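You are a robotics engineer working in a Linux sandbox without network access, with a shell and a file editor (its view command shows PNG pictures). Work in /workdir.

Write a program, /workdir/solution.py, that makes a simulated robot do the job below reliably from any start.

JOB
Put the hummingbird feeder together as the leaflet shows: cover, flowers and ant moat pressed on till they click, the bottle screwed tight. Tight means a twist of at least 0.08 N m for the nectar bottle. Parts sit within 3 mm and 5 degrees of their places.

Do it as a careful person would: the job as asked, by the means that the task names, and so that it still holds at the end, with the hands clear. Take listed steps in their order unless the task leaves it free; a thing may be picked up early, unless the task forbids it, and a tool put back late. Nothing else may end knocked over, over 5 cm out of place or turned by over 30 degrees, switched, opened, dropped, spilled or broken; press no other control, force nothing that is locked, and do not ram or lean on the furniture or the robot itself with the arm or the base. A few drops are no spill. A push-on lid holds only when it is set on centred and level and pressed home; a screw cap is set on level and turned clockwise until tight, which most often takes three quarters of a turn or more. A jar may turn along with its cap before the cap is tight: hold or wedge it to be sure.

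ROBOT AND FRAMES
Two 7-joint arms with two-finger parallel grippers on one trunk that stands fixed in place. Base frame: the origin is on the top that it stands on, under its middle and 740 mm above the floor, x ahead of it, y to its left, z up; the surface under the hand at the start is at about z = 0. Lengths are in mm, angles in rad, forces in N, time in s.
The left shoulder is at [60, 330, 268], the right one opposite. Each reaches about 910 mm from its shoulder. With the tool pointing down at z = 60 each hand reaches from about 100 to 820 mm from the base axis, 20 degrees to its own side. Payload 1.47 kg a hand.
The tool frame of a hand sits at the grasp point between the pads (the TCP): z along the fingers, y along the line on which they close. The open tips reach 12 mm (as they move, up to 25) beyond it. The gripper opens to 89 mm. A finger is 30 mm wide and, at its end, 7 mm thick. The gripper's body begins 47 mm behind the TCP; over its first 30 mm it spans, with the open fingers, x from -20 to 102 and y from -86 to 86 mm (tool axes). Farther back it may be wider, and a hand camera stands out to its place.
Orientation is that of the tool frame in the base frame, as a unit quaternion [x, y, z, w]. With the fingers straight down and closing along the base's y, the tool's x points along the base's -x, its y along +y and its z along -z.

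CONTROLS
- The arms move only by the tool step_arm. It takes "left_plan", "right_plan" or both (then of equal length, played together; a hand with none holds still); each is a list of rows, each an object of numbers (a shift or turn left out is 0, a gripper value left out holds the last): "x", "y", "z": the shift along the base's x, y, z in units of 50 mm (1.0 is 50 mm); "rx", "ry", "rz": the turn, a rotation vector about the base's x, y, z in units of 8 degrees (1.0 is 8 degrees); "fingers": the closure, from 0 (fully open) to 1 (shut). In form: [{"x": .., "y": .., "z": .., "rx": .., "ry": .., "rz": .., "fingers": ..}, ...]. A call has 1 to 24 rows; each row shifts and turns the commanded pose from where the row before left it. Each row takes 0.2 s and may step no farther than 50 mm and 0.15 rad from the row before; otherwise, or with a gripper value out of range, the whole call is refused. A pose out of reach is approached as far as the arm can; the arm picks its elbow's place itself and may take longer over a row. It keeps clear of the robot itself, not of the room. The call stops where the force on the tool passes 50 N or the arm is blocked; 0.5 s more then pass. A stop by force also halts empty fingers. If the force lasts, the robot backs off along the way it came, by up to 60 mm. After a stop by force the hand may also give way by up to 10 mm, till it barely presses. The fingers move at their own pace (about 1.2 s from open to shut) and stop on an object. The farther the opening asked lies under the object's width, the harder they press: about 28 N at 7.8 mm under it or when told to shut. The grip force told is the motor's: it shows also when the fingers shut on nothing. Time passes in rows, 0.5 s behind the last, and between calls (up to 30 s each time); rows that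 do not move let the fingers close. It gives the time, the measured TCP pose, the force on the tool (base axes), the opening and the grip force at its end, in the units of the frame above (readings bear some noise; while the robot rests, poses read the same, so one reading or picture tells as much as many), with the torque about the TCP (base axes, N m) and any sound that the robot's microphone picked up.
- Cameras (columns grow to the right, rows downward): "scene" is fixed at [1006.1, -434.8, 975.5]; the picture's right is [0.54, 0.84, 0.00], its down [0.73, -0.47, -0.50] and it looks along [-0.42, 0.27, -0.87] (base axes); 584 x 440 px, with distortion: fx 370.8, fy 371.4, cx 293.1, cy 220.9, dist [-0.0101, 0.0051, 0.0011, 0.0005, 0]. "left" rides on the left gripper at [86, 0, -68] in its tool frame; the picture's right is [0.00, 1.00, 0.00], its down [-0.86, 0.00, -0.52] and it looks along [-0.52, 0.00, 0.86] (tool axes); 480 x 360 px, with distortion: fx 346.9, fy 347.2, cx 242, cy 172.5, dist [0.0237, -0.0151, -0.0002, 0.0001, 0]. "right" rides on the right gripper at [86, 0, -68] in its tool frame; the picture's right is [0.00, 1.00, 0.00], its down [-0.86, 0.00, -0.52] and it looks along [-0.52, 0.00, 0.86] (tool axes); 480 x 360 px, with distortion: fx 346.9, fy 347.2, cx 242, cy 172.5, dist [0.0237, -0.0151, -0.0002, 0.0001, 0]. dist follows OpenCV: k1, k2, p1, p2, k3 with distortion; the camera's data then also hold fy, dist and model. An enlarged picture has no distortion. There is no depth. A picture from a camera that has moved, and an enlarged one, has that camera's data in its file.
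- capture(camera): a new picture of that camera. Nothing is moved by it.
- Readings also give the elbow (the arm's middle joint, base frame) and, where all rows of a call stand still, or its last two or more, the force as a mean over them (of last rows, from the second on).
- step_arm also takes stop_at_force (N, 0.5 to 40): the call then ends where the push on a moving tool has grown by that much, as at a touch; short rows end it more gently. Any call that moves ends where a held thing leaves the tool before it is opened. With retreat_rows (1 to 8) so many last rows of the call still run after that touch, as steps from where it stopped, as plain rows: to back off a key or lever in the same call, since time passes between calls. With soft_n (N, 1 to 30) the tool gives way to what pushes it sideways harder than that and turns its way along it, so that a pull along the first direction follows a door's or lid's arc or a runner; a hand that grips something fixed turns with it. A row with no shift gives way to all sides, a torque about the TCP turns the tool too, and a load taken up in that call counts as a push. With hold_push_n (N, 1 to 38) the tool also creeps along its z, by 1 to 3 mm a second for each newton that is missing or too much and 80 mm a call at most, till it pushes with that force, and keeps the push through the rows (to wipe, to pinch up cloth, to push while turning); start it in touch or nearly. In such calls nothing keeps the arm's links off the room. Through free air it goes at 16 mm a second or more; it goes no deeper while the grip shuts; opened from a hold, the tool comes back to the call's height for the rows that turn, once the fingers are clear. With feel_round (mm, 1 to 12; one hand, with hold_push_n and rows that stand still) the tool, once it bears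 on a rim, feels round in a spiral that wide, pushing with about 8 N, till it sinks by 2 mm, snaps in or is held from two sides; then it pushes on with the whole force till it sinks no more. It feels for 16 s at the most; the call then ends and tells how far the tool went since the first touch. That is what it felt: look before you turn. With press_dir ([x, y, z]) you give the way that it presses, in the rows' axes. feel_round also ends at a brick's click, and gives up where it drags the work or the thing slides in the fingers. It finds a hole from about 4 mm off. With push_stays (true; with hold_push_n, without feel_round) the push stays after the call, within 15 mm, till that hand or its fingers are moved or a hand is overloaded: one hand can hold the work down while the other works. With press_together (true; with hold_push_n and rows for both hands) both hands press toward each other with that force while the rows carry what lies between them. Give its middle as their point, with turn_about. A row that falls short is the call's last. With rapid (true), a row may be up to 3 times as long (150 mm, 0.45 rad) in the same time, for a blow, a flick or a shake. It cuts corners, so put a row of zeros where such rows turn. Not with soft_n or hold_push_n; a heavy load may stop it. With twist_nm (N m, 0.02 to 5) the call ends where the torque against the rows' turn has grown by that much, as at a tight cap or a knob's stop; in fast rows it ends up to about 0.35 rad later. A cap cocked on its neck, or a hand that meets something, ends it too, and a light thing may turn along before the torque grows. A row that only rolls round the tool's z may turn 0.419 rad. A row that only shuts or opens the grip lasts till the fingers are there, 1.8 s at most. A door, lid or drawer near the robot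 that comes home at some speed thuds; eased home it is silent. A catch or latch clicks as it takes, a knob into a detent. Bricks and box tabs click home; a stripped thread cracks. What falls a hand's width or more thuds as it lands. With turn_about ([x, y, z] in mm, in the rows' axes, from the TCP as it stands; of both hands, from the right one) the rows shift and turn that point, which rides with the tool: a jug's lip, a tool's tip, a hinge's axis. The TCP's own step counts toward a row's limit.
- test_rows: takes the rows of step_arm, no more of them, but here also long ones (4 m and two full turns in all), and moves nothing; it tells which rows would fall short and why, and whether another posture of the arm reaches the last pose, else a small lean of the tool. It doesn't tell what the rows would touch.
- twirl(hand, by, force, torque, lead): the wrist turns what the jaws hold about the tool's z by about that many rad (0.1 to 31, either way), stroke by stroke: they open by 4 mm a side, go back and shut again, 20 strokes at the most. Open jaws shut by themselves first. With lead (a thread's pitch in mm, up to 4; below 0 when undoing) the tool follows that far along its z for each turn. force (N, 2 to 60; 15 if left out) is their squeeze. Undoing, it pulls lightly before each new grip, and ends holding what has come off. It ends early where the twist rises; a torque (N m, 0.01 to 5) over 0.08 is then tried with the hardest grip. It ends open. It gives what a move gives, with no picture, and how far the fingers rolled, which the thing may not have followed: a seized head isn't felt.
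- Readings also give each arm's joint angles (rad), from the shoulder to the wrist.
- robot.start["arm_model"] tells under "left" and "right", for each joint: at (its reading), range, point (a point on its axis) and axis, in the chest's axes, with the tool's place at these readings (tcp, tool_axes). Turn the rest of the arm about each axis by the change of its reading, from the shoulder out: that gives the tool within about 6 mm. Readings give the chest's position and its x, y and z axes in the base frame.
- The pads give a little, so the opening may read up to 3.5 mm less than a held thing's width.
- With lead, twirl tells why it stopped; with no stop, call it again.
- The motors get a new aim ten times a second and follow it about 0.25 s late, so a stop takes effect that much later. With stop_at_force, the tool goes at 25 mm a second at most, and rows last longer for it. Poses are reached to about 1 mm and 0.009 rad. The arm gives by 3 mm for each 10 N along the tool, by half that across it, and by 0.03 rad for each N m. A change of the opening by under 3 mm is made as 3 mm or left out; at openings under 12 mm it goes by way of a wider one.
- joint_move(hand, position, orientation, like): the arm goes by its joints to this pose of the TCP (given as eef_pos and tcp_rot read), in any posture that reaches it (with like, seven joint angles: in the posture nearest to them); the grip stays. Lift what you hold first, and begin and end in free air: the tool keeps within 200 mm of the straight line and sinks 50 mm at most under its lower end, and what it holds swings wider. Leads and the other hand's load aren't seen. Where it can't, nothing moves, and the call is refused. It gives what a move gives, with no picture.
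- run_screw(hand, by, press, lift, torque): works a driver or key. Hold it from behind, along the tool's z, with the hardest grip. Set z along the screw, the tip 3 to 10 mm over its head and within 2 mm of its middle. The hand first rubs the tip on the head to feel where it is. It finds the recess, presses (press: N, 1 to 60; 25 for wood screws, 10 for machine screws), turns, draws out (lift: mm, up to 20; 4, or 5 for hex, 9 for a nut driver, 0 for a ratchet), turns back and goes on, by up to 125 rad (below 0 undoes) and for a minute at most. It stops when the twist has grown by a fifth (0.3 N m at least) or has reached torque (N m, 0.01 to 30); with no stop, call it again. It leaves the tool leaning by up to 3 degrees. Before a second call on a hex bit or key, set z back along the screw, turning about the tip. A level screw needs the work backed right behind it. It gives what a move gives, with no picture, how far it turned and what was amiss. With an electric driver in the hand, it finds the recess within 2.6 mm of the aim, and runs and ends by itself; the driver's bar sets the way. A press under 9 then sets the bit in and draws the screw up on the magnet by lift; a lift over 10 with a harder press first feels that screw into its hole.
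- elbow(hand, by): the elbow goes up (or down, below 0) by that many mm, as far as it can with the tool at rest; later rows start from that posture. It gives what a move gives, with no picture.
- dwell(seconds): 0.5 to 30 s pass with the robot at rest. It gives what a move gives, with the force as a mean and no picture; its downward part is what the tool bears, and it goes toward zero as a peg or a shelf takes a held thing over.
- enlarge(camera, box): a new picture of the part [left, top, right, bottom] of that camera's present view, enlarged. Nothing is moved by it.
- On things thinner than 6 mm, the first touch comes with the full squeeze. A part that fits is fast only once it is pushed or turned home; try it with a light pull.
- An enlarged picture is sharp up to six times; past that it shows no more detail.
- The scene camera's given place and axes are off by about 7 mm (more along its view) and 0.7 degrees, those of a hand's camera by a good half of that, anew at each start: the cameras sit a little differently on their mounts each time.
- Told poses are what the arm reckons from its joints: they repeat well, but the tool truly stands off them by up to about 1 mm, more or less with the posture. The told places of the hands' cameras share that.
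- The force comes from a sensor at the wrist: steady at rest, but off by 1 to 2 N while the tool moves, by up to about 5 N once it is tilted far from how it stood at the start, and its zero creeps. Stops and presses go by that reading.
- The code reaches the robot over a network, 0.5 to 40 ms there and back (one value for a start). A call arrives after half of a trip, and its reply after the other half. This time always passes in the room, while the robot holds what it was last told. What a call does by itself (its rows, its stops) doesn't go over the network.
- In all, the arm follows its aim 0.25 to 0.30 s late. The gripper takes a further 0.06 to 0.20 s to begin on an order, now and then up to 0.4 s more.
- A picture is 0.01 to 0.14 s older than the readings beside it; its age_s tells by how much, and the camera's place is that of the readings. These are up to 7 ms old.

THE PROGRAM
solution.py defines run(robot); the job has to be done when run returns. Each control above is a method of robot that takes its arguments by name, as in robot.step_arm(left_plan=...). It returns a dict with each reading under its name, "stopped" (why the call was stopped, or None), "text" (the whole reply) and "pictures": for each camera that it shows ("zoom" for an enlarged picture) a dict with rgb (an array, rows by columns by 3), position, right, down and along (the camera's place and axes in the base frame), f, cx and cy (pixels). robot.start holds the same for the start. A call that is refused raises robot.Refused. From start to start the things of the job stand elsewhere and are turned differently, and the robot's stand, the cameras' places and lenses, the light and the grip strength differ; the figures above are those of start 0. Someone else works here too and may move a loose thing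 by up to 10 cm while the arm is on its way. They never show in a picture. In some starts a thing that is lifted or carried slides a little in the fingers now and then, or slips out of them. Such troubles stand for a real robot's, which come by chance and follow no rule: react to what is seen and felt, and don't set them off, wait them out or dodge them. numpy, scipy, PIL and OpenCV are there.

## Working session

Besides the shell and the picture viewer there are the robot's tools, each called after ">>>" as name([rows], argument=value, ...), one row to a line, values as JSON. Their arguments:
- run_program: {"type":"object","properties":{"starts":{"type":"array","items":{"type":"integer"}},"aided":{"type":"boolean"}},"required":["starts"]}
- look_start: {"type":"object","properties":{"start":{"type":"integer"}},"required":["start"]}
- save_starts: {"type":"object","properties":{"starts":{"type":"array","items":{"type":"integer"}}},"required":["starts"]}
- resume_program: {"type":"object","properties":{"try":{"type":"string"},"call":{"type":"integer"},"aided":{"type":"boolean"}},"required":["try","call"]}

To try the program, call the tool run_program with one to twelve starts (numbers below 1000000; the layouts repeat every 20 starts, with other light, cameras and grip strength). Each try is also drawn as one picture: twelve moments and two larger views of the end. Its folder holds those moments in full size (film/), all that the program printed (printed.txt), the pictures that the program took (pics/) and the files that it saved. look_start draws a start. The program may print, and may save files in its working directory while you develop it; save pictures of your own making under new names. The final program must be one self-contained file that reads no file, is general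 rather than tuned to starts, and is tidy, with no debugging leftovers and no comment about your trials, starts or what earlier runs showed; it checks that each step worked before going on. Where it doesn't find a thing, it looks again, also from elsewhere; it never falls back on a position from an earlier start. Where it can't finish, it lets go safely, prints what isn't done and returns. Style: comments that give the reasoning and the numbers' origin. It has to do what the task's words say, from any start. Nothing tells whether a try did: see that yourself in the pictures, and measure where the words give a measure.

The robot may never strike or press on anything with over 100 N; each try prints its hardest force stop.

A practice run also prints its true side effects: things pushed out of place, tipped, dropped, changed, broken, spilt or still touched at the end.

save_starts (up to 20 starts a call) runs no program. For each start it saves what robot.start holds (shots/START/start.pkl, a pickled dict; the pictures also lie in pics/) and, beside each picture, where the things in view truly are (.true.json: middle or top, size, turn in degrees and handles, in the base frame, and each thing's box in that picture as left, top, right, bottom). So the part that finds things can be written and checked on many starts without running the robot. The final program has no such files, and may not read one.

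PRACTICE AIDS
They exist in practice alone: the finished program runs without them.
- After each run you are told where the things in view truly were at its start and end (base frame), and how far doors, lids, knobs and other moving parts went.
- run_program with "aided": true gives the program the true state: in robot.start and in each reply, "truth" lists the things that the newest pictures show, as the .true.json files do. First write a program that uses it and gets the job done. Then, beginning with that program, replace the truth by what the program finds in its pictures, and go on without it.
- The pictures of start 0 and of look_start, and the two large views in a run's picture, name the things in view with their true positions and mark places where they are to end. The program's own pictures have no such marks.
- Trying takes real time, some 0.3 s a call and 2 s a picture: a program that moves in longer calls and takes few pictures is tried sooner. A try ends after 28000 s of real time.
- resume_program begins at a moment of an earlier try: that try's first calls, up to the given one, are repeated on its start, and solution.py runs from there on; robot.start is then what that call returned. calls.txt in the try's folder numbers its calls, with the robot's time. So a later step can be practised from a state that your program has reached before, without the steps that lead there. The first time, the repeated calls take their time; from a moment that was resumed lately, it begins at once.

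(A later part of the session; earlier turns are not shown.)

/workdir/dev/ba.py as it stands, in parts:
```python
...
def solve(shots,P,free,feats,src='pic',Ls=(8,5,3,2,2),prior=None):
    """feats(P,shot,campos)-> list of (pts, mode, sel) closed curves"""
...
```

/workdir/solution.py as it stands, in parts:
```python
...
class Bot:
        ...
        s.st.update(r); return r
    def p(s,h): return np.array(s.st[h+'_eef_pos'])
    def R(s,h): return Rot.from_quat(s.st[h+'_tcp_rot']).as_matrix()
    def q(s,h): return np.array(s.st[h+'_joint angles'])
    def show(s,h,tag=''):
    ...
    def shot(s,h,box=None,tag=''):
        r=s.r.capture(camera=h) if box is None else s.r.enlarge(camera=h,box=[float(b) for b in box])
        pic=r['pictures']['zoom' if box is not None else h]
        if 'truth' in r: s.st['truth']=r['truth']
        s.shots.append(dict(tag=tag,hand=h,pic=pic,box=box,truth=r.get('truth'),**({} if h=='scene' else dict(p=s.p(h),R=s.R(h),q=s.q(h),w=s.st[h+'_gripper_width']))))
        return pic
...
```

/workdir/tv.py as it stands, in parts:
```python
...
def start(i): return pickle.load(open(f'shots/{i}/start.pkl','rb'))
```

View /workdir/v/a.png

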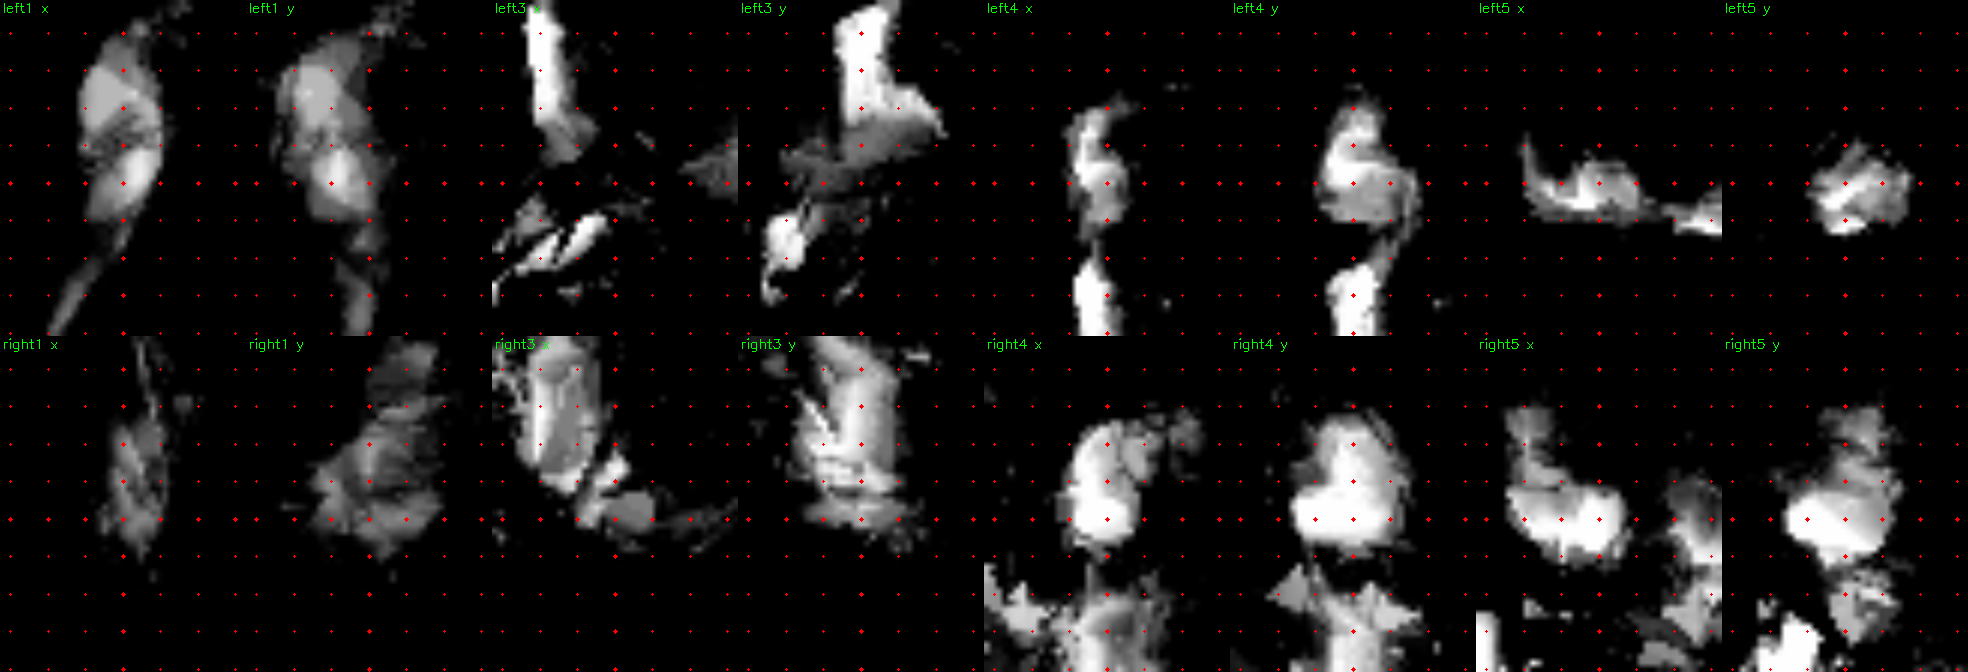

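View /workdir/v/b.png

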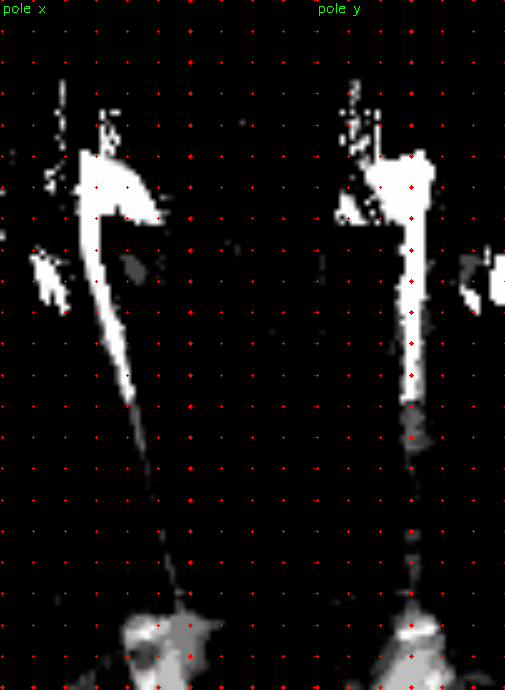

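```bash
cd /workdir; df -h . | tail -1; cat > src/10_base.py <<'EOF'
"""Assembles the hummingbird feeder in the leaflet's order: ring, cover, flowers, bottle, moat.

Lengths are mm and angles rad. A pose is a pair (position, 3x3 rotation) in the base frame.
"""
import cv2
import numpy as np
from scipy.spatial.transform import Rotation

X, Y, Z = np.eye(3)
HANDS = ('left', 'right')
DOWN = np.diag([-1.0, 1.0, -1.0])  # fingers down, closing along y, camera on the robot's side
OPEN = 89.0


class Failed(Exception):
    """A step did not work; it may be tried again."""


def vec(*values):
    return np.array(values, float)


def unit(v):
    return v / (np.linalg.norm(v, axis=-1, keepdims=True) + 1e-12)


def length(v):
    return float(np.linalg.norm(v))


def turn(rotvec):
    return Rotation.from_rotvec(rotvec).as_matrix()


def turn_between(start, end):
    return Rotation.from_matrix(end @ start.T).as_rotvec()


def heading(angle):
    return vec(np.cos(angle), np.sin(angle), 0)


def azimuth(v):
    return float(np.arctan2(v[1], v[0]))


def angle_between(a, b):
    return float(np.arccos(np.clip(unit(a) @ unit(b), -1, 1)))


def swing(a, b):
    """The smallest rotation that takes direction a to direction b."""
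    axis = np.cross(a, b)
    if length(axis) < 1e-9:
        axis = np.cross(a, X if abs(a[0]) < 0.9 else Y)
    return turn(unit(axis) * angle_between(a, b))


def around(count, start=0.0):
    return start + np.arange(count) * 2 * np.pi / count


def compose(a, b):
    return a[0] + a[1] @ b[0], a[1] @ b[1]


def invert(a):
    return -a[1].T @ a[0], a[1].T


def shifted(pose, by):
    return pose[0] + by, pose[1]


def tip_reach(width):
    """How far the finger tips stand beyond the TCP: they swing on 55 mm links, from 12 mm
    when open to 25 mm when nearly shut."""
    return np.sqrt(55.0 ** 2 - (width / 2 - 9.0) ** 2) - 30.0
EOF
cat > src/20_arm.py <<'EOF'


# ---------------------------------------------------------------- arm model and path planning

# The chain of robot.start["arm_model"] with all joints turned back to zero: joints 1, 3, 5, 7
# turn about their link's z, the others about y. The left arm counts the z joints backward.
SHOULDER = {'left': vec(60, 330, 268), 'right': vec(60, -330, 268)}
SENSE = {'left': vec(-1, 1, -1, 1, -1, 1, -1), 'right': np.ones(7)}
LINKS = np.array([[0, 0, 0], [0, 0, 0], [0, 0, 293], [52.5, 0, 0], [-77.5, 0, 342.5], [0, 0, 0],
                  [-76, 0, 97]])
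FLANGE_TO_TCP = 149.8
# The joints' ranges less 0.1 rad. Joint 4 also stays bent: the arm does not stretch fully.
JOINT_LOW = vec(-2.95, -1.92, -2.95, 0.73, -2.95, -1.56, -2.95)
JOINT_HIGH = vec(2.95, 1.96, 2.95, 3.06, 2.95, 3.0, 2.95)
ELBOW_SWINGS = (0, 0.5, -0.5, 1.0, -1.0, 1.5, -1.5)

# Balls that fill the links' outlines as the scene camera shows them: link, x, y, z, radius.
ARM_BALLS = np.array([
    (0, 0, 0, -225, 50), (0, 0, 0, -170, 50), (0, 0, 0, -115, 50), (0, 0, 0, -60, 50),
    (0, 0, 10, 0, 54), (1, 0, -70, 0, 48), (1, 0, -70, 70, 46), (1, 0, -55, 125, 48),
    (1, 0, 0, 150, 48), (2, 0, 0, -90, 48), (2, 25, 0, -45, 48), (2, 52, -10, 0, 52),
    (3, 0, 70, 0, 46), (3, -35, 65, 45, 45), (3, -70, 55, 95, 45), (3, -77, 0, 115, 45),
    (3, -77, 0, 170, 42), (4, 0, 0, -120, 42), (4, 0, 45, -70, 38), (4, 0, 55, 0, 42),
    (5, 0, -20, 0, 45), (5, -76, 0, -5, 46), (5, -76, 0, 45, 46), (5, -76, 0, 90, 44)], float)
ARM_LINK = ARM_BALLS[:, 0].astype(int)
# The robot's camera mast on the base origin: foot, bracket, backward-leaning tube and head.
MAST_BALLS = np.array(
    [(0, 0, 20, 50), (0, 0, 60, 44), (30, 0, 100, 34), (-30, 0, 100, 36), (-80, 0, 100, 36),
     (-130, 0, 800, 85)] + [(-10 - 0.254 * h, 0, 110 + h, 26) for h in range(0, 640, 35)], float)
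NO_BALLS = np.zeros((0, 4))


def hand_balls(width):
    """Balls (x, y, z, radius) that fill the gripper and its camera, in the tool frame."""
    tip, half = tip_reach(width), width / 2
    balls = [(45, 0, -105, 16), (66, 0, -90, 14), (86, 0, -73, 23)]
    for side in (-1, 1):
        balls += [(0, 14 * side, -122, 40), (0, 18 * side, -84, 38),
                  (0, side * (38 + half * 0.6), tip - 70, 20), (0, side * (half + 20), tip - 46, 17)]
        for x in (-11.5, 0, 11.5):
            balls += [(x, side * (half + 3.5), tip - up, 3.7) for up in (3.7, 12, 22)]
        balls += [(0, side * (half + 7), tip - up, 8) for up in (16, 28)]
    return np.array(balls, float)


def chain(hand, joints):
    """Origins and rotations of the seven links for a batch of joint vectors."""
    joints = np.atleast_2d(joints) * SENSE[hand]
    at = np.tile(SHOULDER[hand], (len(joints), 1))
    rot = np.tile(np.eye(3), (len(joints), 1, 1))
    origins, rotations = [], []
    for i in range(7):
        at = at + rot @ LINKS[i]
        c, s = np.cos(joints[:, i, None]), np.sin(joints[:, i, None])
        x, y, z = rot[..., 0], rot[..., 1], rot[..., 2]
        rot = np.stack([c * x - s * z, y, s * x + c * z] if i % 2 else
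                       [c * x + s * y, c * y - s * x, z], -1)
        origins.append(at)
        rotations.append(rot)
    return np.stack(origins, 1), np.stack(rotations, 1)


def tool_of(origins, rotations):
    return origins[:, 6] + rotations[:, 6, :, 2] * FLANGE_TO_TCP, rotations[:, 6] * vec(-1, -1, 1)


def tool_at(hand, joints):
    position, rotation = tool_of(*chain(hand, joints))
    return position[0], rotation[0]


def arm_centres(origins, rotations):
    return origins[:, ARM_LINK] + np.einsum('nmij,mj->nmi', rotations[:, ARM_LINK], ARM_BALLS[:, 1:4])


def placed(balls, positions, rotations):
    return positions[:, None] + np.einsum('nij,mj->nmi', rotations, balls[:, :3])


def robot_balls(hand, joints, width):
    links = chain(hand, joints)
    gripper = hand_balls(width)
    return np.vstack([np.c_[arm_centres(*links)[0], ARM_BALLS[:, 4]],
                      np.c_[placed(gripper, *tool_of(*links))[0], gripper[:, 3]]])


def first_postures(hand, positions, rotations, swings, flips):
    """Closed-form postures that ignore the wrist's 76 mm offset; Newton steps finish them."""
    wrist = positions - rotations[:, :, 2] * (FLANGE_TO_TCP + 97) - SHOULDER[hand]
    far = np.clip(np.linalg.norm(wrist, axis=1), 170, 620)
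    bend = 0.4 + np.arccos((far ** 2 - 297.7 ** 2 - 351.2 ** 2) / (2 * 297.7 * 351.2))
    out = 52.5 - 77.5 * np.cos(bend) + 342.5 * np.sin(bend)
    vx, vy = out * np.cos(swings), out * np.sin(swings)
    vz = 293 + 77.5 * np.sin(bend) + 342.5 * np.cos(bend)
    lean = np.arccos(np.clip(wrist[:, 2] / np.hypot(vx, vz), -0.95, 0.95)) - np.arctan2(vx, vz)
    joints = np.zeros((len(wrist), 7))
    joints[:, 0] = (np.arctan2(wrist[:, 1], wrist[:, 0])
                    - np.arctan2(vy, np.cos(lean) * vx + np.sin(lean) * vz))
    joints[:, 1], joints[:, 2], joints[:, 3] = lean, swings, bend
    rest = chain(hand, joints * SENSE[hand])[1][:, 3].transpose(0, 2, 1) @ (rotations * vec(-1, -1, 1))
    joints[:, 4] = np.arctan2(flips * rest[:, 1, 2], flips * rest[:, 0, 2])
    joints[:, 5] = flips * np.arccos(np.clip(rest[:, 2, 2], -1, 1))
    joints[:, 6] = np.arctan2(flips * rest[:, 2, 1], -flips * rest[:, 2, 0])
    return joints * SENSE[hand]


def solve_joints(hand, positions, rotations, joints):
    """Damped Newton steps with joint 3, the elbow's swing, held. Also says which rows arrived."""
    joints, moving = joints.copy(), [0, 1, 3, 4, 5, 6]
    arrived, todo = np.zeros(len(joints), bool), np.arange(len(joints))
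    for _ in range(25):
        origins, links = chain(hand, joints[todo])
        at, rot = tool_of(origins, links)
        error = np.c_[(positions[todo] - at) / 300, 0.5 * np.cross(rot, rotations[todo], axis=1).sum(2)]
        done = (np.abs(error).max(1) < 2e-4) & ((rot * rotations[todo]).sum((1, 2)) > 2.9)
        arrived[todo[done]] = True
        axes = np.stack([links[:, i, :, 2 - i % 2] * SENSE[hand][i] for i in moving], 1)
        slope = np.concatenate([np.cross(axes, at[:, None] - origins[:, moving]) / 300, axes], 2)
        step = np.linalg.solve(slope @ slope.transpose(0, 2, 1) + 1e-3 * np.eye(6),
                               slope @ error[..., None])[..., 0]
        step *= np.minimum(1, 0.4 / (np.abs(step).max(1, keepdims=True) + 1e-9))
        todo, step = todo[~done], step[~done]
        if not len(todo):
            break
        joints[np.ix_(todo, moving)] += step
    joints = (joints + np.pi) % (2 * np.pi) - np.pi
    return joints, arrived & (joints > JOINT_LOW).all(1) & (joints < JOINT_HIGH).all(1)


def ball_gaps(centres, radii, others):
    """Least gap of each row of balls to a fixed set of balls."""
    squares = ((centres ** 2).sum(-1)[..., None] - 2 * centres @ others[:, :3].T
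               + (others[:, :3] ** 2).sum(-1))
    return ((np.sqrt(np.maximum(squares, 0)) - others[:, 3]).min(-1) - radii).min(-1)


class Space:
    """What one arm must keep clear of, with its present opening and load.

    Things on the table are upright columns (x, y, radius, top). Walls are not measured: the arm
    stays inside a fence drawn round the places that are known to be free."""

    FENCE_WAYS = np.array([heading(a) for a in around(16)])

    def __init__(self, hand, width, columns, fixed, free_discs, load=NO_BALLS):
        self.hand, self.columns, self.fixed = hand, columns, fixed
        self.gripper = np.vstack([hand_balls(width), load])
        self.fence = (free_discs[:, :2] @ self.FENCE_WAYS[:, :2].T + free_discs[:, 2:]).max(0)

    def room_gaps(self, centres, radii):
        gaps = np.minimum(centres[..., 2], (self.fence - centres @ self.FENCE_WAYS.T).min(-1)) - radii
        for tall in (False, True):
            columns = self.columns[(self.columns[:, 3] > 70) == tall].astype('f4')
            low = centres[..., 2] - radii < columns[:, 3].max(initial=-99) + 40
            if len(columns) and low.any():
                at = centres[low].astype('f4')
                beside = np.hypot(at[:, :1] - columns[:, 0], at[:, 1:2] - columns[:, 1]) - columns[:, 2]
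                above = at[:, 2:] - columns[:, 3]
                near = np.where((beside > 0) & (above > 0), np.hypot(beside, above),
                                np.maximum(beside, above)).min(1)
                gaps[low] = np.minimum(gaps[low], near - np.broadcast_to(radii, low.shape)[low])
        return gaps.min(-1)

    def tool_gaps(self, positions, rotations):
        centres, radii = placed(self.gripper, positions, rotations), self.gripper[:, 3]
        return np.minimum(self.room_gaps(centres, radii), ball_gaps(centres, radii, self.fixed) - 8)

    def arm_gaps(self, joints):
        """The links' gap to the room and to the robot itself, less 8 mm for the rough model."""
        links = chain(self.hand, joints)
        centres, radii = arm_centres(*links), ARM_BALLS[:, 4]
        gaps = np.minimum(self.room_gaps(centres[:, ARM_LINK > 1], radii[ARM_LINK > 1]),
                          ball_gaps(centres[:, ARM_LINK > 0], radii[ARM_LINK > 0], self.fixed))
        outer = np.concatenate([centres[:, ARM_LINK > 3], placed(self.gripper, *tool_of(*links))], 1)
        sizes = np.r_[radii[ARM_LINK > 3], self.gripper[:, 3]]
        for pick, own in ((slice(None), ARM_LINK < 2), (slice(-len(self.gripper), None), ARM_LINK == 3)):
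            apart = np.linalg.norm(outer[:, pick, None] - centres[:, None, own], axis=-1) - radii[own]
            gaps = np.minimum(gaps, (apart.min(-1) - sizes[pick]).min(-1))
        return gaps - 8

    def gaps(self, joints):
        return np.minimum(self.arm_gaps(joints), self.tool_gaps(*tool_of(*chain(self.hand, joints))))

    def postures(self, ways, now=None, least_gap=0.0):
        """For ways (equally long lists of poses, gone through in straight lines) the cost and the
        first joint vector of the best posture of each; the cost is infinite where none is clear.
        The cost favours room to spare, a raised elbow, joints off their ends and little travel."""
        positions = np.array([[pose[0] for pose in way] for way in ways])
        rotations = np.array([[pose[1] for pose in way] for way in ways])
        count, stops = positions.shape[:2]
        costs, best = np.full(count, np.inf), np.zeros((count, 7))
        room = self.tool_gaps(positions.reshape(-1, 3), rotations.reshape(-1, 3, 3)).reshape(count, stops)
        wrists = positions - rotations[..., 2] * (FLANGE_TO_TCP + 97) - SHOULDER[self.hand]
        usable = (room.min(1) >= least_gap) & (np.linalg.norm(wrists, axis=-1).max(1) < 720)
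        way, swings, flips = (grid.ravel() for grid in np.meshgrid(np.flatnonzero(usable), ELBOW_SWINGS,
                                                                  (1.0, -1.0), indexing='ij'))
        if not len(way):
            return costs, best
        first = joints = first_postures(self.hand, positions[way, 0], rotations[way, 0], swings, flips)
        cost = 0.5 * swings ** 2 + 0.6 * (flips < 0) + 0.12 * np.clip(8 - room[way].min(1), 0, None)
        for stop in range(stops):
            reached, good = solve_joints(self.hand, positions[way, stop], rotations[way, stop], joints)
            if stop:
                good &= np.abs(reached - joints).max(1) < 1.0
            way, cost, joints = way[good], cost[good], reached[good]
            first = first[good] if stop else joints
            if not len(way):
                return costs, best
            gaps = self.arm_gaps(joints)
            spare = np.minimum(joints - JOINT_LOW, JOINT_HIGH - joints).min(1)
            strain = 0.05 * np.clip(25 - gaps, 0, None) + 4 * np.clip(0.25 - spare, 0, None)
            cost = cost + np.where(gaps > 0, strain / stops, np.inf)
        if now is not None:
            travel = np.abs(first - now)
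            cost = cost + 0.2 * travel.max(1) + 0.05 * travel.sum(1)
        for i in np.argsort(-cost):
            costs[way[i]], best[way[i]] = cost[i], first[i]
        return costs, best

    def path(self, start, goal):
        """Joint vectors whose straight joint-space legs are clear, or None."""
        at_ends = self.gaps(np.array([start, goal]))

        def clear(a, b):
            steps = np.linspace(a, b, int(np.abs(b - a) @ vec(30, 30, 20, 20, 12, 12, 6)) + 3)
            # 12 mm to spare, except right beside an end that itself has less.
            wanted = np.minimum.reduce([np.full(len(steps), 12.0)] + [
                gap - 3 + 20 * np.abs(steps - end).max(1) for gap, end in zip(at_ends, (start, goal))])
            return bool((self.gaps(steps) >= wanted).all())

        def raised(joints, by):
            position, rotation = tool_at(self.hand, joints)
            higher, good = solve_joints(self.hand, (position + by * Z)[None], rotation[None], joints[None])
            return [higher[0]] if good[0] else []

        def shortened(nodes):
            legs, i = [], 0
            while i < len(nodes) - 1:
                i = next((j for j in range(len(nodes) - 1, i, -1) if clear(nodes[i], nodes[j])), None)
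                if i is None:
                    return None
                legs.append(nodes[i])
            return legs

        for by in (40, 110, 220):
            legs = shortened([start] + raised(start, by) + raised((start + goal) / 2, by)
                             + raised(goal, by) + [goal])
            if legs:
                return legs
        return self.grown_path(start, goal, clear, shortened)

    def grown_path(self, start, goal, clear, shortened):
        """Grows a tree from each end toward random postures till the two meet."""
        random = np.random.default_rng(0)
        trees = [[start], [goal]], [[None], [None]]
        low = np.maximum(np.minimum(start, goal) - 0.9, JOINT_LOW)
        high = np.minimum(np.maximum(start, goal) + 0.9, JOINT_HIGH)
        for round_ in range(600):
            aim, side = random.uniform(low, high), round_ % 2
            for joining in (False, True):
                nodes, parents = trees[0][side ^ joining], trees[1][side ^ joining]
                near = int(np.argmin(np.linalg.norm(np.array(nodes) - aim, axis=1)))
                if not joining:
                    aim = nodes[near] + unit(aim - nodes[near]) * min(0.7, length(aim - nodes[near]))
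                if not clear(nodes[near], aim):
                    break
                nodes.append(aim)
                parents.append(near)
            else:
                halves = [], []
                for half, nodes, parents in zip(halves, *trees):
                    i = len(nodes) - 1
                    while i is not None:
                        half.append(nodes[i])
                        i = parents[i]
                return shortened(halves[0][::-1] + halves[1][1:])
        return None
EOF
cat > dev/t_plan.py <<'EOF'
import time, json, pickle, sys
exec(open('/workdir/src/10_base.py').read()+open('/workdir/src/20_arm.py').read())
np.set_printoptions(precision=2,suppress=True,linewidth=170)
for h in HANDS:
    o='left' if h=='right' else 'right'
    sg=1 if h=='left' else -1
    sp=Space(h,30,np.zeros((0,4)),MAST_BALLS,np.array([[60,330,190],[60,-330,190],[900,0,900.]]))
    for tilt in (0,0.5,1.0):
      out=[]
      t0=time.time()
      for r in (120,140,160,180,200,240,300,700,715,750,800,850,865):
        p=SHOULDER[h]*vec(1,1,0)+vec(r,0,40)
        ways=[]
        for az in (around(8) if tilt else [0]):
          for y in around(8 if not tilt else 2):
            R=turn(Z*az)@turn(-Y*tilt)@turn(Z*y)@DOWN
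            ways.append([(p-R[:,2]*40,R),(p,R)])
        c,q=sp.postures(ways,least_gap=-20)
        out.append(f'{r}:{np.isfinite(c).sum()}/{c.min():.1f}')
      print(h,tilt,*out,round(time.time()-t0,1))
    c,q=sp.postures([[(vec(330,330*sg,400),turn(Z*y)@DOWN)] for y in around(4)]); print(c,q)
EOF
python3 dev/t_plan.py
```

```text
/dev/vda        252G  1.5G   80G   2% /
left 0 120:4/2.3 140:7/1.4 160:6/1.7 180:0/inf 200:0/inf 240:8/1.2 300:8/0.1 700:8/0.2 715:0/inf 750:0/inf 800:0/inf 850:0/inf 865:0/inf 0.1
left 0.5 120:8/0.7 140:10/0.4 160:10/0.2 180:10/0.0 200:11/0.0 240:14/0.0 300:14/0.0 700:10/0.0 715:6/0.0 750:6/0.0 800:2/0.0 850:0/inf 865:0/inf 0.3
left 1.0 120:9/0.7 140:10/0.6 160:10/0.5 180:12/0.5 200:12/0.5 240:14/0.5 300:14/0.2 700:6/0.0 715:6/0.0 750:6/0.0 800:6/0.0 850:2/0.6 865:1/1.0 0.3
[0.82 0.82 0.82 0.82] [[-0.94 -0.83  0.5   2.09  0.37  1.8   2.64]
 [-0.94 -0.83  0.5   2.09  0.37  1.8  -2.07]
 [-0.94 -0.83  0.5   2.09  0.37  1.8  -0.5 ]
 [-0.94 -0.83  0.5   2.09  0.37  1.8   1.07]]
right 0 120:4/2.2 140:7/1.4 160:6/1.3 180:0/inf 200:0/inf 240:8/1.1 300:8/0.1 700:8/0.2 715:0/inf 750:0/inf 800:0/inf 850:0/inf 865:0/inf 0.1
right 0.5 120:8/0.7 140:10/0.4 160:10/0.2 180:10/0.0 200:11/0.0 240:14/0.0 300:14/0.0 700:10/0.0 715:6/0.0 750:6/0.0 800:2/0.0 850:0/inf 865:0/inf 0.3
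right 1.0 120:9/0.7 140:10/0.6 160:10/0.5 180:12/0.5 200:12/0.5 240:12/0.5 300:14/0.2 700:6/0.0 715:6/0.0 750:6/0.0 800:6/0.0 850:2/0.6 865:1/1.0 0.3
[0.12 0.12 0.12 0.12] [[-0.94 -0.83  0.5   2.09  0.37  1.8   2.64]
 [-0.94 -0.83  0.5   2.09  0.37  1.8   1.07]
 [-0.94 -0.83  0.5   2.09  0.37  1.8  -0.5 ]
 [-0.94 -0.83  0.5   2.09  0.37  1.8  -2.07]]
```

```bash
cd /workdir
cat > src/30_view.py <<'EOF'


# ---------------------------------------------------------------- pictures

# A hand camera's nominal place and axes (right, down, along) in its tool frame.
CAMERA_MOUNT = vec(86.6, 0, -67.5), turn(-0.5437 * Y) @ turn(np.pi / 2 * Z)
NO_CORRECTION = np.zeros(3), np.eye(3)


class View:
    """One picture with its camera and with the robot as it stood."""

    def __init__(self, picture, camera, correction, balls, tool=None, width=None):
        self.rgb, self.camera, self.balls, self.tool, self.width = picture['rgb'], camera, balls, tool, width
        self.told = (np.array(picture['position'], float),
                     Rotation.from_matrix(np.c_[picture['right'], picture['down'], picture['along']]).as_matrix())
        self.at, self.axes = compose(self.told, correction)
        self.focal = vec(picture['f'], picture.get('fy', picture['f']))
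        self.middle = vec(picture['cx'], picture['cy'])
        self.dist = np.array(picture.get('dist', np.zeros(5)), float)
EOF
cat > src/40_rig.py <<'EOF'


# ---------------------------------------------------------------- moving and looking

def other(hand):
    return 'left' if hand == 'right' else 'right'


def outward(hand):
    return np.sign(SHOULDER[hand][1])


def camera_pose(at, along):
    """The tool pose that puts its camera at a place, looking along a way, with the picture level."""
    along = unit(along)
    right = unit(np.cross(Z, along))
    return compose((at, np.c_[right, np.cross(along, right), along]), invert(CAMERA_MOUNT))


class Rig:
    """The robot with its latest readings and what is known to be in its way."""

    def __init__(self, robot):
        self.robot, self.now = robot, dict(robot.start)
        self.correction = {name: NO_CORRECTION for name in HANDS + ('scene',)}
        self.load = {hand: NO_BALLS for hand in HANDS}
        self.obstacles = {}
        # No wall stands within these discs (x, y, radius): round the arms' feet, which need this
        # room to turn, round the mast and round the hands as they started.
        self.free = [(0, 0, 125)]
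        for hand in HANDS:
            self.free += [(*SHOULDER[hand][:2], 190), (*self.pose(hand)[0][:2], 120)]

    def call(self, control, **arguments):
        reply = getattr(self.robot, control)(**arguments)
        self.now.update(reply)
        return reply

    def pose(self, hand):
        return np.array(self.now[hand + '_eef_pos']), Rotation.from_quat(self.now[hand + '_tcp_rot']).as_matrix()

    def joints(self, hand):
        return np.array(self.now[hand + '_joint angles'])

    def width(self, hand):
        return self.now[hand + '_gripper_width']

    def force(self, hand):
        return np.array(self.now[hand + '_force'])

    def balls(self, hand):
        return robot_balls(hand, self.joints(hand), self.width(hand))

    def space(self, hand, width=None, without=(), load=None, extra=NO_BALLS):
        columns = [extra] + [c for name, c in self.obstacles.items() if name not in without]
        return Space(hand, self.width(hand) if width is None else width, np.vstack(columns),
                     np.vstack([MAST_BALLS, self.balls(other(hand))]), np.array(self.free, float),
                     self.load[hand] if load is None else load)

    def travel(self, hand, goal, space=None):
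        """Goes by the joints along a clear path. False if there is none or the robot refuses it."""
        legs = (space or self.space(hand)).path(self.joints(hand), goal)
        return legs is not None and all(self.leg(hand, joints) for joints in legs)

    def leg(self, hand, joints, splits=2):
        position, rotation = tool_at(hand, joints)
        try:
            reply = self.call('joint_move', hand=hand, position=position.tolist(), like=joints.tolist(),
                              orientation=Rotation.from_matrix(rotation).as_quat().tolist())
        except self.robot.Refused:
            # A leg that bulges too far from the straight line is refused; its halves bulge less.
            middle = (self.joints(hand) + joints) / 2
            return splits > 0 and self.leg(hand, middle, splits - 1) and self.leg(hand, joints, splits - 1)
        if reply['stopped']:
            raise Failed(f'the {hand} arm was stopped: {reply["stopped"]}')
        return True

    def reach(self, hand, ways, extra_costs=0.0, space=None, least_gap=0.0):
        """Travels to the first pose of the cheapest of the ways and returns that way's index."""
        costs, joints = (space or self.space(hand)).postures(ways, self.joints(hand), least_gap)
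        costs = costs + extra_costs
        for i in np.argsort(costs)[:5]:
            if np.isfinite(costs[i]) and self.travel(hand, joints[i]):
                return int(i)
        raise Failed(f'the {hand} hand finds no way there')

    def rows(self, hand, pose, step, roll):
        at, rotation = self.pose(hand)
        shift, spin = pose[0] - at, turn_between(rotation, pose[1])
        count = int(np.ceil(max(length(shift) / step, length(spin) / roll, 1)))
        values = np.r_[shift / 50, np.degrees(spin) / 8] / count
        return [dict(zip(('x', 'y', 'z', 'rx', 'ry', 'rz'), values.tolist())) for _ in range(count)]

    def line(self, hand, pose, step=40.0, roll=0.14, **options):
        """Goes straight to a pose in rows of at most step mm and returns the last reply."""
        rows = self.rows(hand, pose, step, roll)
        for first in range(0, len(rows), 24):
            reply = self.call('step_arm', **{hand + '_plan': rows[first:first + 24]}, **options)
            if reply['stopped']:
                break
        return reply

    def fingers(self, hand, width):
        self.call('step_arm', **{hand + '_plan': [{'fingers': float(np.clip(1 - width / OPEN, 0, 1))}]})

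    def view_of(self, camera, picture):
        held = (self.pose(camera), self.width(camera)) if camera in HANDS else ()
        return View(picture, camera, self.correction[camera], {h: self.balls(h) for h in HANDS}, *held)

    def capture(self, camera):
        return self.view_of(camera, self.robot.capture(camera=camera)['pictures'][camera])

    def enlarge(self, camera, box):
        return self.view_of(camera, self.robot.enlarge(camera=camera, box=[float(b) for b in box])['pictures']['zoom'])

    def close_up(self, hand, point, size):
        """An enlarged picture, at least size mm wide and high, round a point."""
        picture = self.robot.start['pictures'][hand]
        at, axes = compose(compose(self.pose(hand), CAMERA_MOUNT), self.correction[hand])
        x, y, depth = (point - at) @ axes
        high, wide = picture['rgb'].shape[:2]
        half = vec(wide, high) / 2 * np.clip(picture['f'] * size / max(depth, 1) / high, 1 / 6, 1)
        middle = vec(picture['cx'], picture['cy']) + picture['f'] * vec(x, y) / max(depth, 1)
        middle = np.clip(middle, half, vec(wide, high) - half)
        return self.enlarge(hand, np.r_[middle - half, middle + half])
EOF
cat > exp/e3.py <<'EOF'

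import pickle, time
def run(robot):
    rig=Rig(robot); D=[]; log=open('log.txt','w')
    def keep(v,tag,**kw):
        D.append(dict(v.__dict__,tag=tag,joints={h:rig.joints(h) for h in HANDS},**kw))
    truth={}
    def note():
        for t in rig.now.get('truth',[]):
            truth[(t['name'],)+tuple(t['centre'])]=t
    note()
    for c in ('scene','left','right'): keep(rig.view_of(c,robot.start['pictures'][c]),'start')
    try:
        rig.obstacles['unseen']=np.array([[400,0,1500,290.]])
        rig.free+=[(480,0,250),(400,300,220),(400,-300,190)]
        for h in HANDS:
            at,R=rig.pose(h)
            if at[2]<330: rig.line(h,(vec(at[0],at[1],330),R))
        for h in sorted(HANDS,key=lambda h:abs(rig.pose(h)[0][1])):
            s=outward(h)
            todo=[(vec(x,y*s,540),heading(np.radians(a*s))*0.616-Z*0.788) for x,y,a in ((310,250,0),(360,240,100),(540,260,180),(370,390,-90))]
            while todo:
                ways=[]
                for at,al in todo:
                    p=camera_pose(at,al); ways+=[[shifted(p,p[1][:,1]*k*30),shifted(p,-p[1][:,1]*k*30)] for k in (1,-1)]
                try: i=rig.reach(h,ways)
                except Failed as e: print('survey',h,todo,e); break
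                keep(rig.capture(h),'pairA'); rig.line(h,ways[i][1]); r=robot.capture(camera=h); rig.now['truth']=r['truth']; note(); keep(rig.view_of(h,r['pictures'][h]),'pairB')
                print(h,todo[i//2],rig.now['time_s'],rig.joints(h),file=log)
                if np.allclose(todo[i//2][1][1],-0.616*s):
                    keep(rig.enlarge(h,[0,210,200,360]),'finger'); keep(rig.enlarge(h,[280,210,480,360]),'finger')
                todo.pop(i//2)
            rig.reach(h,[[(vec(380,330*s,400),turn(Z*y)@DOWN)] for y in around(8)])
        keep(rig.capture('scene'),'scene')
        del rig.obstacles['unseen']
        for k,t in truth.items():
            c=np.array(t['centre']); R=turn(Z*np.radians(t['yaw']))
            if 'leaflet' in t['name']:
                rig.obstacles[k]=np.array([(*(c+R@vec(x,y,0))[:2],35,(min(275,(y+97)*2.2+50) if not t['tilt'] else 200)) for x in np.linspace(-190,190,9) for y in np.linspace(-80,80,4)*(1.5 if t['tilt'] else 1)])
            elif 'board' in t['name']: rig.obstacles[k]=np.array([(*(c+R@vec(x,0,0))[:2],35,55) for x in np.linspace(-150,150,7)])
            else: rig.obstacles[k]=np.array([(c[0],c[1],max(t['size'])/2,t['foot_top_z'][1])]); rig.free.append((c[0],c[1],130))
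        parts=[t for t in truth.values() if 'leaflet' not in t['name'] and 'board' not in t['name']]
        def hand_of(t): return min(HANDS,key=lambda h:abs(length((np.array(t['centre'])-SHOULDER[h])[:2])-400))
        for h in HANDS:
            for t in sorted(parts,key=lambda t:t['centre'][0]):
                if hand_of(t)!=h and 'basin' not in t['name']: continue
                c=np.array(t['centre']); size=max(t['size']); last=None
                for k in range(2):
                    d=(170+size*0.55)*(1 if k==0 else 0.85)
                    opts=[(a,e) for a in around(12) for e in (1.03,1.25,0.8,0.6,0.4) if last is None or abs((a-last+np.pi)%(2*np.pi)-np.pi)>0.9]
                    ways=[[camera_pose(c+(heading(a)*np.cos(e)+Z*np.sin(e))*d,-(heading(a)*np.cos(e)+Z*np.sin(e)))] for a,e in opts]
                    t0=time.process_time()
                    try: i=rig.reach(h,ways,np.array([abs(e-1.03)*2 for a,e in opts]),least_gap=12)
                    except Failed as e: print(t['name'],c,h,k,e); break
                    last=opts[i][0]
                    print(h,t['name'],c,opts[i],rig.now['time_s'],rig.joints(h),round(time.process_time()-t0,1),file=log)
                    if k==0: keep(rig.capture(h),'wide',thing=t)
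                    keep(rig.close_up(h,c,size*1.15+20),'close',thing=t)
            rig.reach(h,[[(vec(380,330*outward(h),400),turn(Z*y)@DOWN)] for y in around(8)])
        rig.now['truth']=robot.capture(camera='scene')['truth']
    except Failed as e: print('FAILED',e)
    finally:
        pickle.dump(dict(views=D,truth=list(truth.values())),open('data.pkl','wb')); log.close()
EOF
cat src/*.py exp/e3.py > solution.py; python3 - <<'EOF'
# dry run on a purely kinematic stand-in
import pickle, json, sys, os, numpy as np
exec(open('/workdir/solution.py').read())
class Fake:
    class Refused(Exception): pass
    def __init__(s,i):
        s.start=pickle.load(open(f'/workdir/shots/{i}/start.pkl','rb')); s.tr=json.load(open(f'/workdir/shots/{i}/pics/000_scene.true.json'))['things']; s.start['truth']=s.tr
        s.q={h:np.array(s.start[h+'_joint angles']) for h in HANDS}; s.t=0; s.n=0
    def rep(s):
        r=dict(stopped=None,text='',time_s=round(s.t,1))
        for h in HANDS:
            p,R=tool_at(h,s.q[h]); r.update({h+'_eef_pos':p,h+'_tcp_rot':Rotation.from_matrix(R).as_quat(),h+'_joint angles':s.q[h]})
        return r
    def joint_move(s,hand,position,orientation,like): s.t+=1+abs(s.q[hand]-like).max(); s.n+=1; s.q[hand]=np.array(like); return s.rep()
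    def step_arm(s,**kw):
        for h in HANDS:
            for row in kw.get(h+'_plan',[]):
                p,R=tool_at(h,s.q[h]); p=p+50*vec(row['x'],row['y'],row['z']); R=turn(np.radians(8*vec(row['rx'],row['ry'],row['rz'])))@R
                s.q[h]=solve_joints(h,p[None],R[None],s.q[h][None])[0][0]; s.t+=.2
        s.t+=.5; return s.rep()
    def capture(s,camera): return dict(pictures=s.start['pictures'],truth=s.tr)
    def enlarge(s,camera,box): return dict(pictures=dict(zoom=s.start['pictures'][camera]))
os.chdir('/tmp')
for i in range(20):
    f=Fake(i); t0=time.time(); run(f); print(i,round(f.t),f.n,round(time.time()-t0,1))
EOF
```

```text
survey left [(array([310., 250., 540.]), array([ 0.616,  0.   , -0.788]))] the left hand finds no way there
plastic flower [ -26. -193.   13.] left 1 the left hand finds no way there
0 77 30 1.4
survey left [(array([310., 250., 540.]), array([ 0.616,  0.   , -0.788]))] the left hand finds no way there
1 75 31 1.2
survey left [(array([310., 250., 540.]), array([ 0.616,  0.   , -0.788]))] the left hand finds no way there
2 69 32 1.2
survey left [(array([310., 250., 540.]), array([ 0.616,  0.   , -0.788]))] the left hand finds no way there
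perch ring [614.  10.  10.] left 1 the left hand finds no way there
3 86 38 1.3
4 73 33 1.3
survey left [(array([310., 250., 540.]), array([ 0.616,  0.   , -0.788]))] the left hand finds no way there
5 70 32 1.4
6 91 40 2.1
survey left [(array([310., 250., 540.]), array([ 0.616,  0.   , -0.788]))] the left hand finds no way there
7 76 35 1.7
survey left [(array([310., 250., 540.]), array([ 0.616,  0.   , -0.788]))] the left hand finds no way there
8 75 32 1.7
9 81 38 1.5
survey left [(array([310., 250., 540.]), array([ 0.616,  0.   , -0.788]))] the left hand finds no way there
10 71 33 1.4
survey left [(array([310., 250., 540.]), array([ 0.616,  0.   , -0.788]))] the left hand finds no way there
11 76 33 1.6
survey left [(array([310., 250., 540.]), array([ 0.616,  0.   , -0.788]))] the left hand finds no way there
12 79 35 2.3
survey left [(array([310., 250., 540.]), array([ 0.616,  0.   , -0.788]))] the left hand finds no way there
13 77 35 1.7
survey left [(array([310., 250., 540.]), array([ 0.616,  0.   , -0.788]))] the left hand finds no way there
14 67 32 1.4
survey left [(array([310., 250., 540.]), array([ 0.616,  0.   , -0.788]))] the left hand finds no way there
plastic flower [178. 372.  13.] left 1 the left hand finds no way there
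15 88 40 2.1
survey left [(array([310., 250., 540.]), array([ 0.616,  0.   , -0.788]))] the left hand finds no way there
16 83 33 2.0
17 86 40 2.2
survey left [(array([310., 250., 540.]), array([ 0.616,  0.   , -0.788]))] the left hand finds no way there
feeder cover [ 911. -180.   15.] right 1 the right hand finds no way there
18 73 32 1.6
19 94 40 1.9
```

```bash
cd /workdir; sed -i 's/((310,250,0),(360,240,100),(540,260,180),(370,390,-90))/((380,270,0),(370,250,100),(590,260,180),(380,400,-90))/' exp/e3.py; cat src/*.py exp/e3.py > solution.py; cat > dev/fake.py <<'EOF'
# dry run on a purely kinematic stand-in
import pickle, json, sys, os, time, numpy as np
exec(open('/workdir/solution.py').read())
class Fake:
    class Refused(Exception): pass
    def __init__(s,i):
        s.start=pickle.load(open(f'/workdir/shots/{i}/start.pkl','rb')); s.tr=json.load(open(f'/workdir/shots/{i}/pics/000_scene.true.json'))['things']; s.start['truth']=s.tr
        s.q={h:np.array(s.start[h+'_joint angles']) for h in HANDS}; s.t=0; s.n=0
    def rep(s):
        r=dict(stopped=None,text='',time_s=round(s.t,1))
        for h in HANDS:
            p,R=tool_at(h,s.q[h]); r.update({h+'_eef_pos':p,h+'_tcp_rot':Rotation.from_matrix(R).as_quat(),h+'_joint angles':s.q[h]})
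        return r
    def joint_move(s,hand,position,orientation,like): s.t+=1+abs(s.q[hand]-like).max(); s.n+=1; s.q[hand]=np.array(like); return s.rep()
    def step_arm(s,**kw):
        for h in HANDS:
            for row in kw.get(h+'_plan',[]):
                p,R=tool_at(h,s.q[h]); p=p+50*vec(row['x'],row['y'],row['z']); R=turn(np.radians(8*vec(row['rx'],row['ry'],row['rz'])))@R
                s.q[h]=solve_joints(h,p[None],R[None],s.q[h][None])[0][0]; s.t+=.2
        s.t+=.5; return s.rep()
    def capture(s,camera): return dict(pictures=s.start['pictures'],truth=s.tr)
    def enlarge(s,camera,box): return dict(pictures=dict(zoom=s.start['pictures'][camera]))
os.chdir('/tmp')
for i in range(20):
    f=Fake(i); t0=time.time(); run(f)
EOF
python3 dev/fake.py
```

```text
survey left [(array([380., 270., 540.]), array([ 0.616,  0.   , -0.788]))] the left hand finds no way there
survey right [(array([ 380., -270.,  540.]), array([ 0.616, -0.   , -0.788]))] the right hand finds no way there
plastic flower [ -26. -193.   13.] left 1 the left hand finds no way there
survey left [(array([380., 270., 540.]), array([ 0.616,  0.   , -0.788]))] the left hand finds no way there
survey right [(array([ 380., -270.,  540.]), array([ 0.616, -0.   , -0.788]))] the right hand finds no way there
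survey right [(array([ 380., -270.,  540.]), array([ 0.616, -0.   , -0.788]))] the right hand finds no way there
survey left [(array([380., 270., 540.]), array([ 0.616,  0.   , -0.788]))] the left hand finds no way there
survey left [(array([380., 270., 540.]), array([ 0.616,  0.   , -0.788]))] the left hand finds no way there
survey right [(array([ 380., -270.,  540.]), array([ 0.616, -0.   , -0.788]))] the right hand finds no way there
perch ring [614.  10.  10.] left 1 the left hand finds no way there
survey right [(array([ 380., -270.,  540.]), array([ 0.616, -0.   , -0.788]))] the right hand finds no way there
survey left [(array([380., 270., 540.]), array([ 0.616,  0.   , -0.788]))] the left hand finds no way there
survey right [(array([ 380., -270.,  540.]), array([ 0.616, -0.   , -0.788]))] the right hand finds no way there
survey left [(array([380., 270., 540.]), array([ 0.616,  0.   , -0.788]))] the left hand finds no way there
survey right [(array([ 380., -270.,  540.]), array([ 0.616, -0.   , -0.788]))] the right hand finds no way there
survey left [(array([380., 270., 540.]), array([ 0.616,  0.   , -0.788]))] the left hand finds no way there
survey right [(array([ 380., -270.,  540.]), array([ 0.616, -0.   , -0.788]))] the right hand finds no way there
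survey left [(array([380., 270., 540.]), array([ 0.616,  0.   , -0.788]))] the left hand finds no way there
survey right [(array([ 380., -270.,  540.]), array([ 0.616, -0.   , -0.788]))] the right hand finds no way there
survey left [(array([380., 270., 540.]), array([ 0.616,  0.   , -0.788]))] the left hand finds no way there
survey right [(array([ 380., -270.,  540.]), array([ 0.616, -0.   , -0.788]))] the right hand finds no way there
survey left [(array([380., 270., 540.]), array([ 0.616,  0.   , -0.788]))] the left hand finds no way there
survey right [(array([ 380., -270.,  540.]), array([ 0.616, -0.   , -0.788]))] the right hand finds no way there
survey left [(array([380., 270., 540.]), array([ 0.616,  0.   , -0.788]))] the left hand finds no way there
survey right [(array([ 380., -270.,  540.]), array([ 0.616, -0.   , -0.788]))] the right hand finds no way there
survey left [(array([380., 270., 540.]), array([ 0.616,  0.   , -0.788]))] the left hand finds no way there
survey left [(array([380., 270., 540.]), array([ 0.616,  0.   , -0.788]))] the left hand finds no way there
survey right [(array([ 380., -270.,  540.]), array([ 0.616, -0.   , -0.788]))] the right hand finds no way there
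survey right [(array([ 380., -270.,  540.]), array([ 0.616, -0.   , -0.788]))] the right hand finds no way there
survey left [(array([380., 270., 540.]), array([ 0.616,  0.   , -0.788]))] the left hand finds no way there
survey right [(array([ 380., -270.,  540.]), array([ 0.616, -0.   , -0.788]))] the right hand finds no way there
survey left [(array([380., 270., 540.]), array([ 0.616,  0.   , -0.788]))] the left hand finds no way there
survey right [(array([ 380., -270.,  540.]), array([ 0.616, -0.   , -0.788]))] the right hand finds no way there
survey left [(array([380., 270., 540.]), array([ 0.616,  0.   , -0.788]))] the left hand finds no way there
plastic flower [178. 372.  13.] left 1 the left hand finds no way there
survey left [(array([380., 270., 540.]), array([ 0.616,  0.   , -0.788]))] the left hand finds no way there
survey right [(array([ 380., -270.,  540.]), array([ 0.616, -0.   , -0.788]))] the right hand finds no way there
feeder cover [870. -19.  15.] right 1 the right hand finds no way there
survey right [(array([ 380., -270.,  540.]), array([ 0.616, -0.   , -0.788]))] the right hand finds no way there
survey left [(array([380., 270., 540.]), array([ 0.616,  0.   , -0.788]))] the left hand finds no way there
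survey left [(array([380., 270., 540.]), array([ 0.616,  0.   , -0.788]))] the left hand finds no way there
survey right [(array([ 380., -270.,  540.]), array([ 0.616, -0.   , -0.788]))] the right hand finds no way there
feeder cover [ 911. -180.   15.] right 1 the right hand finds no way there
survey right [(array([ 380., -270.,  540.]), array([ 0.616, -0.   , -0.788]))] the right hand finds no way there
survey left [(array([380., 270., 540.]), array([ 0.616,  0.   , -0.788]))] the left hand finds no way there
```

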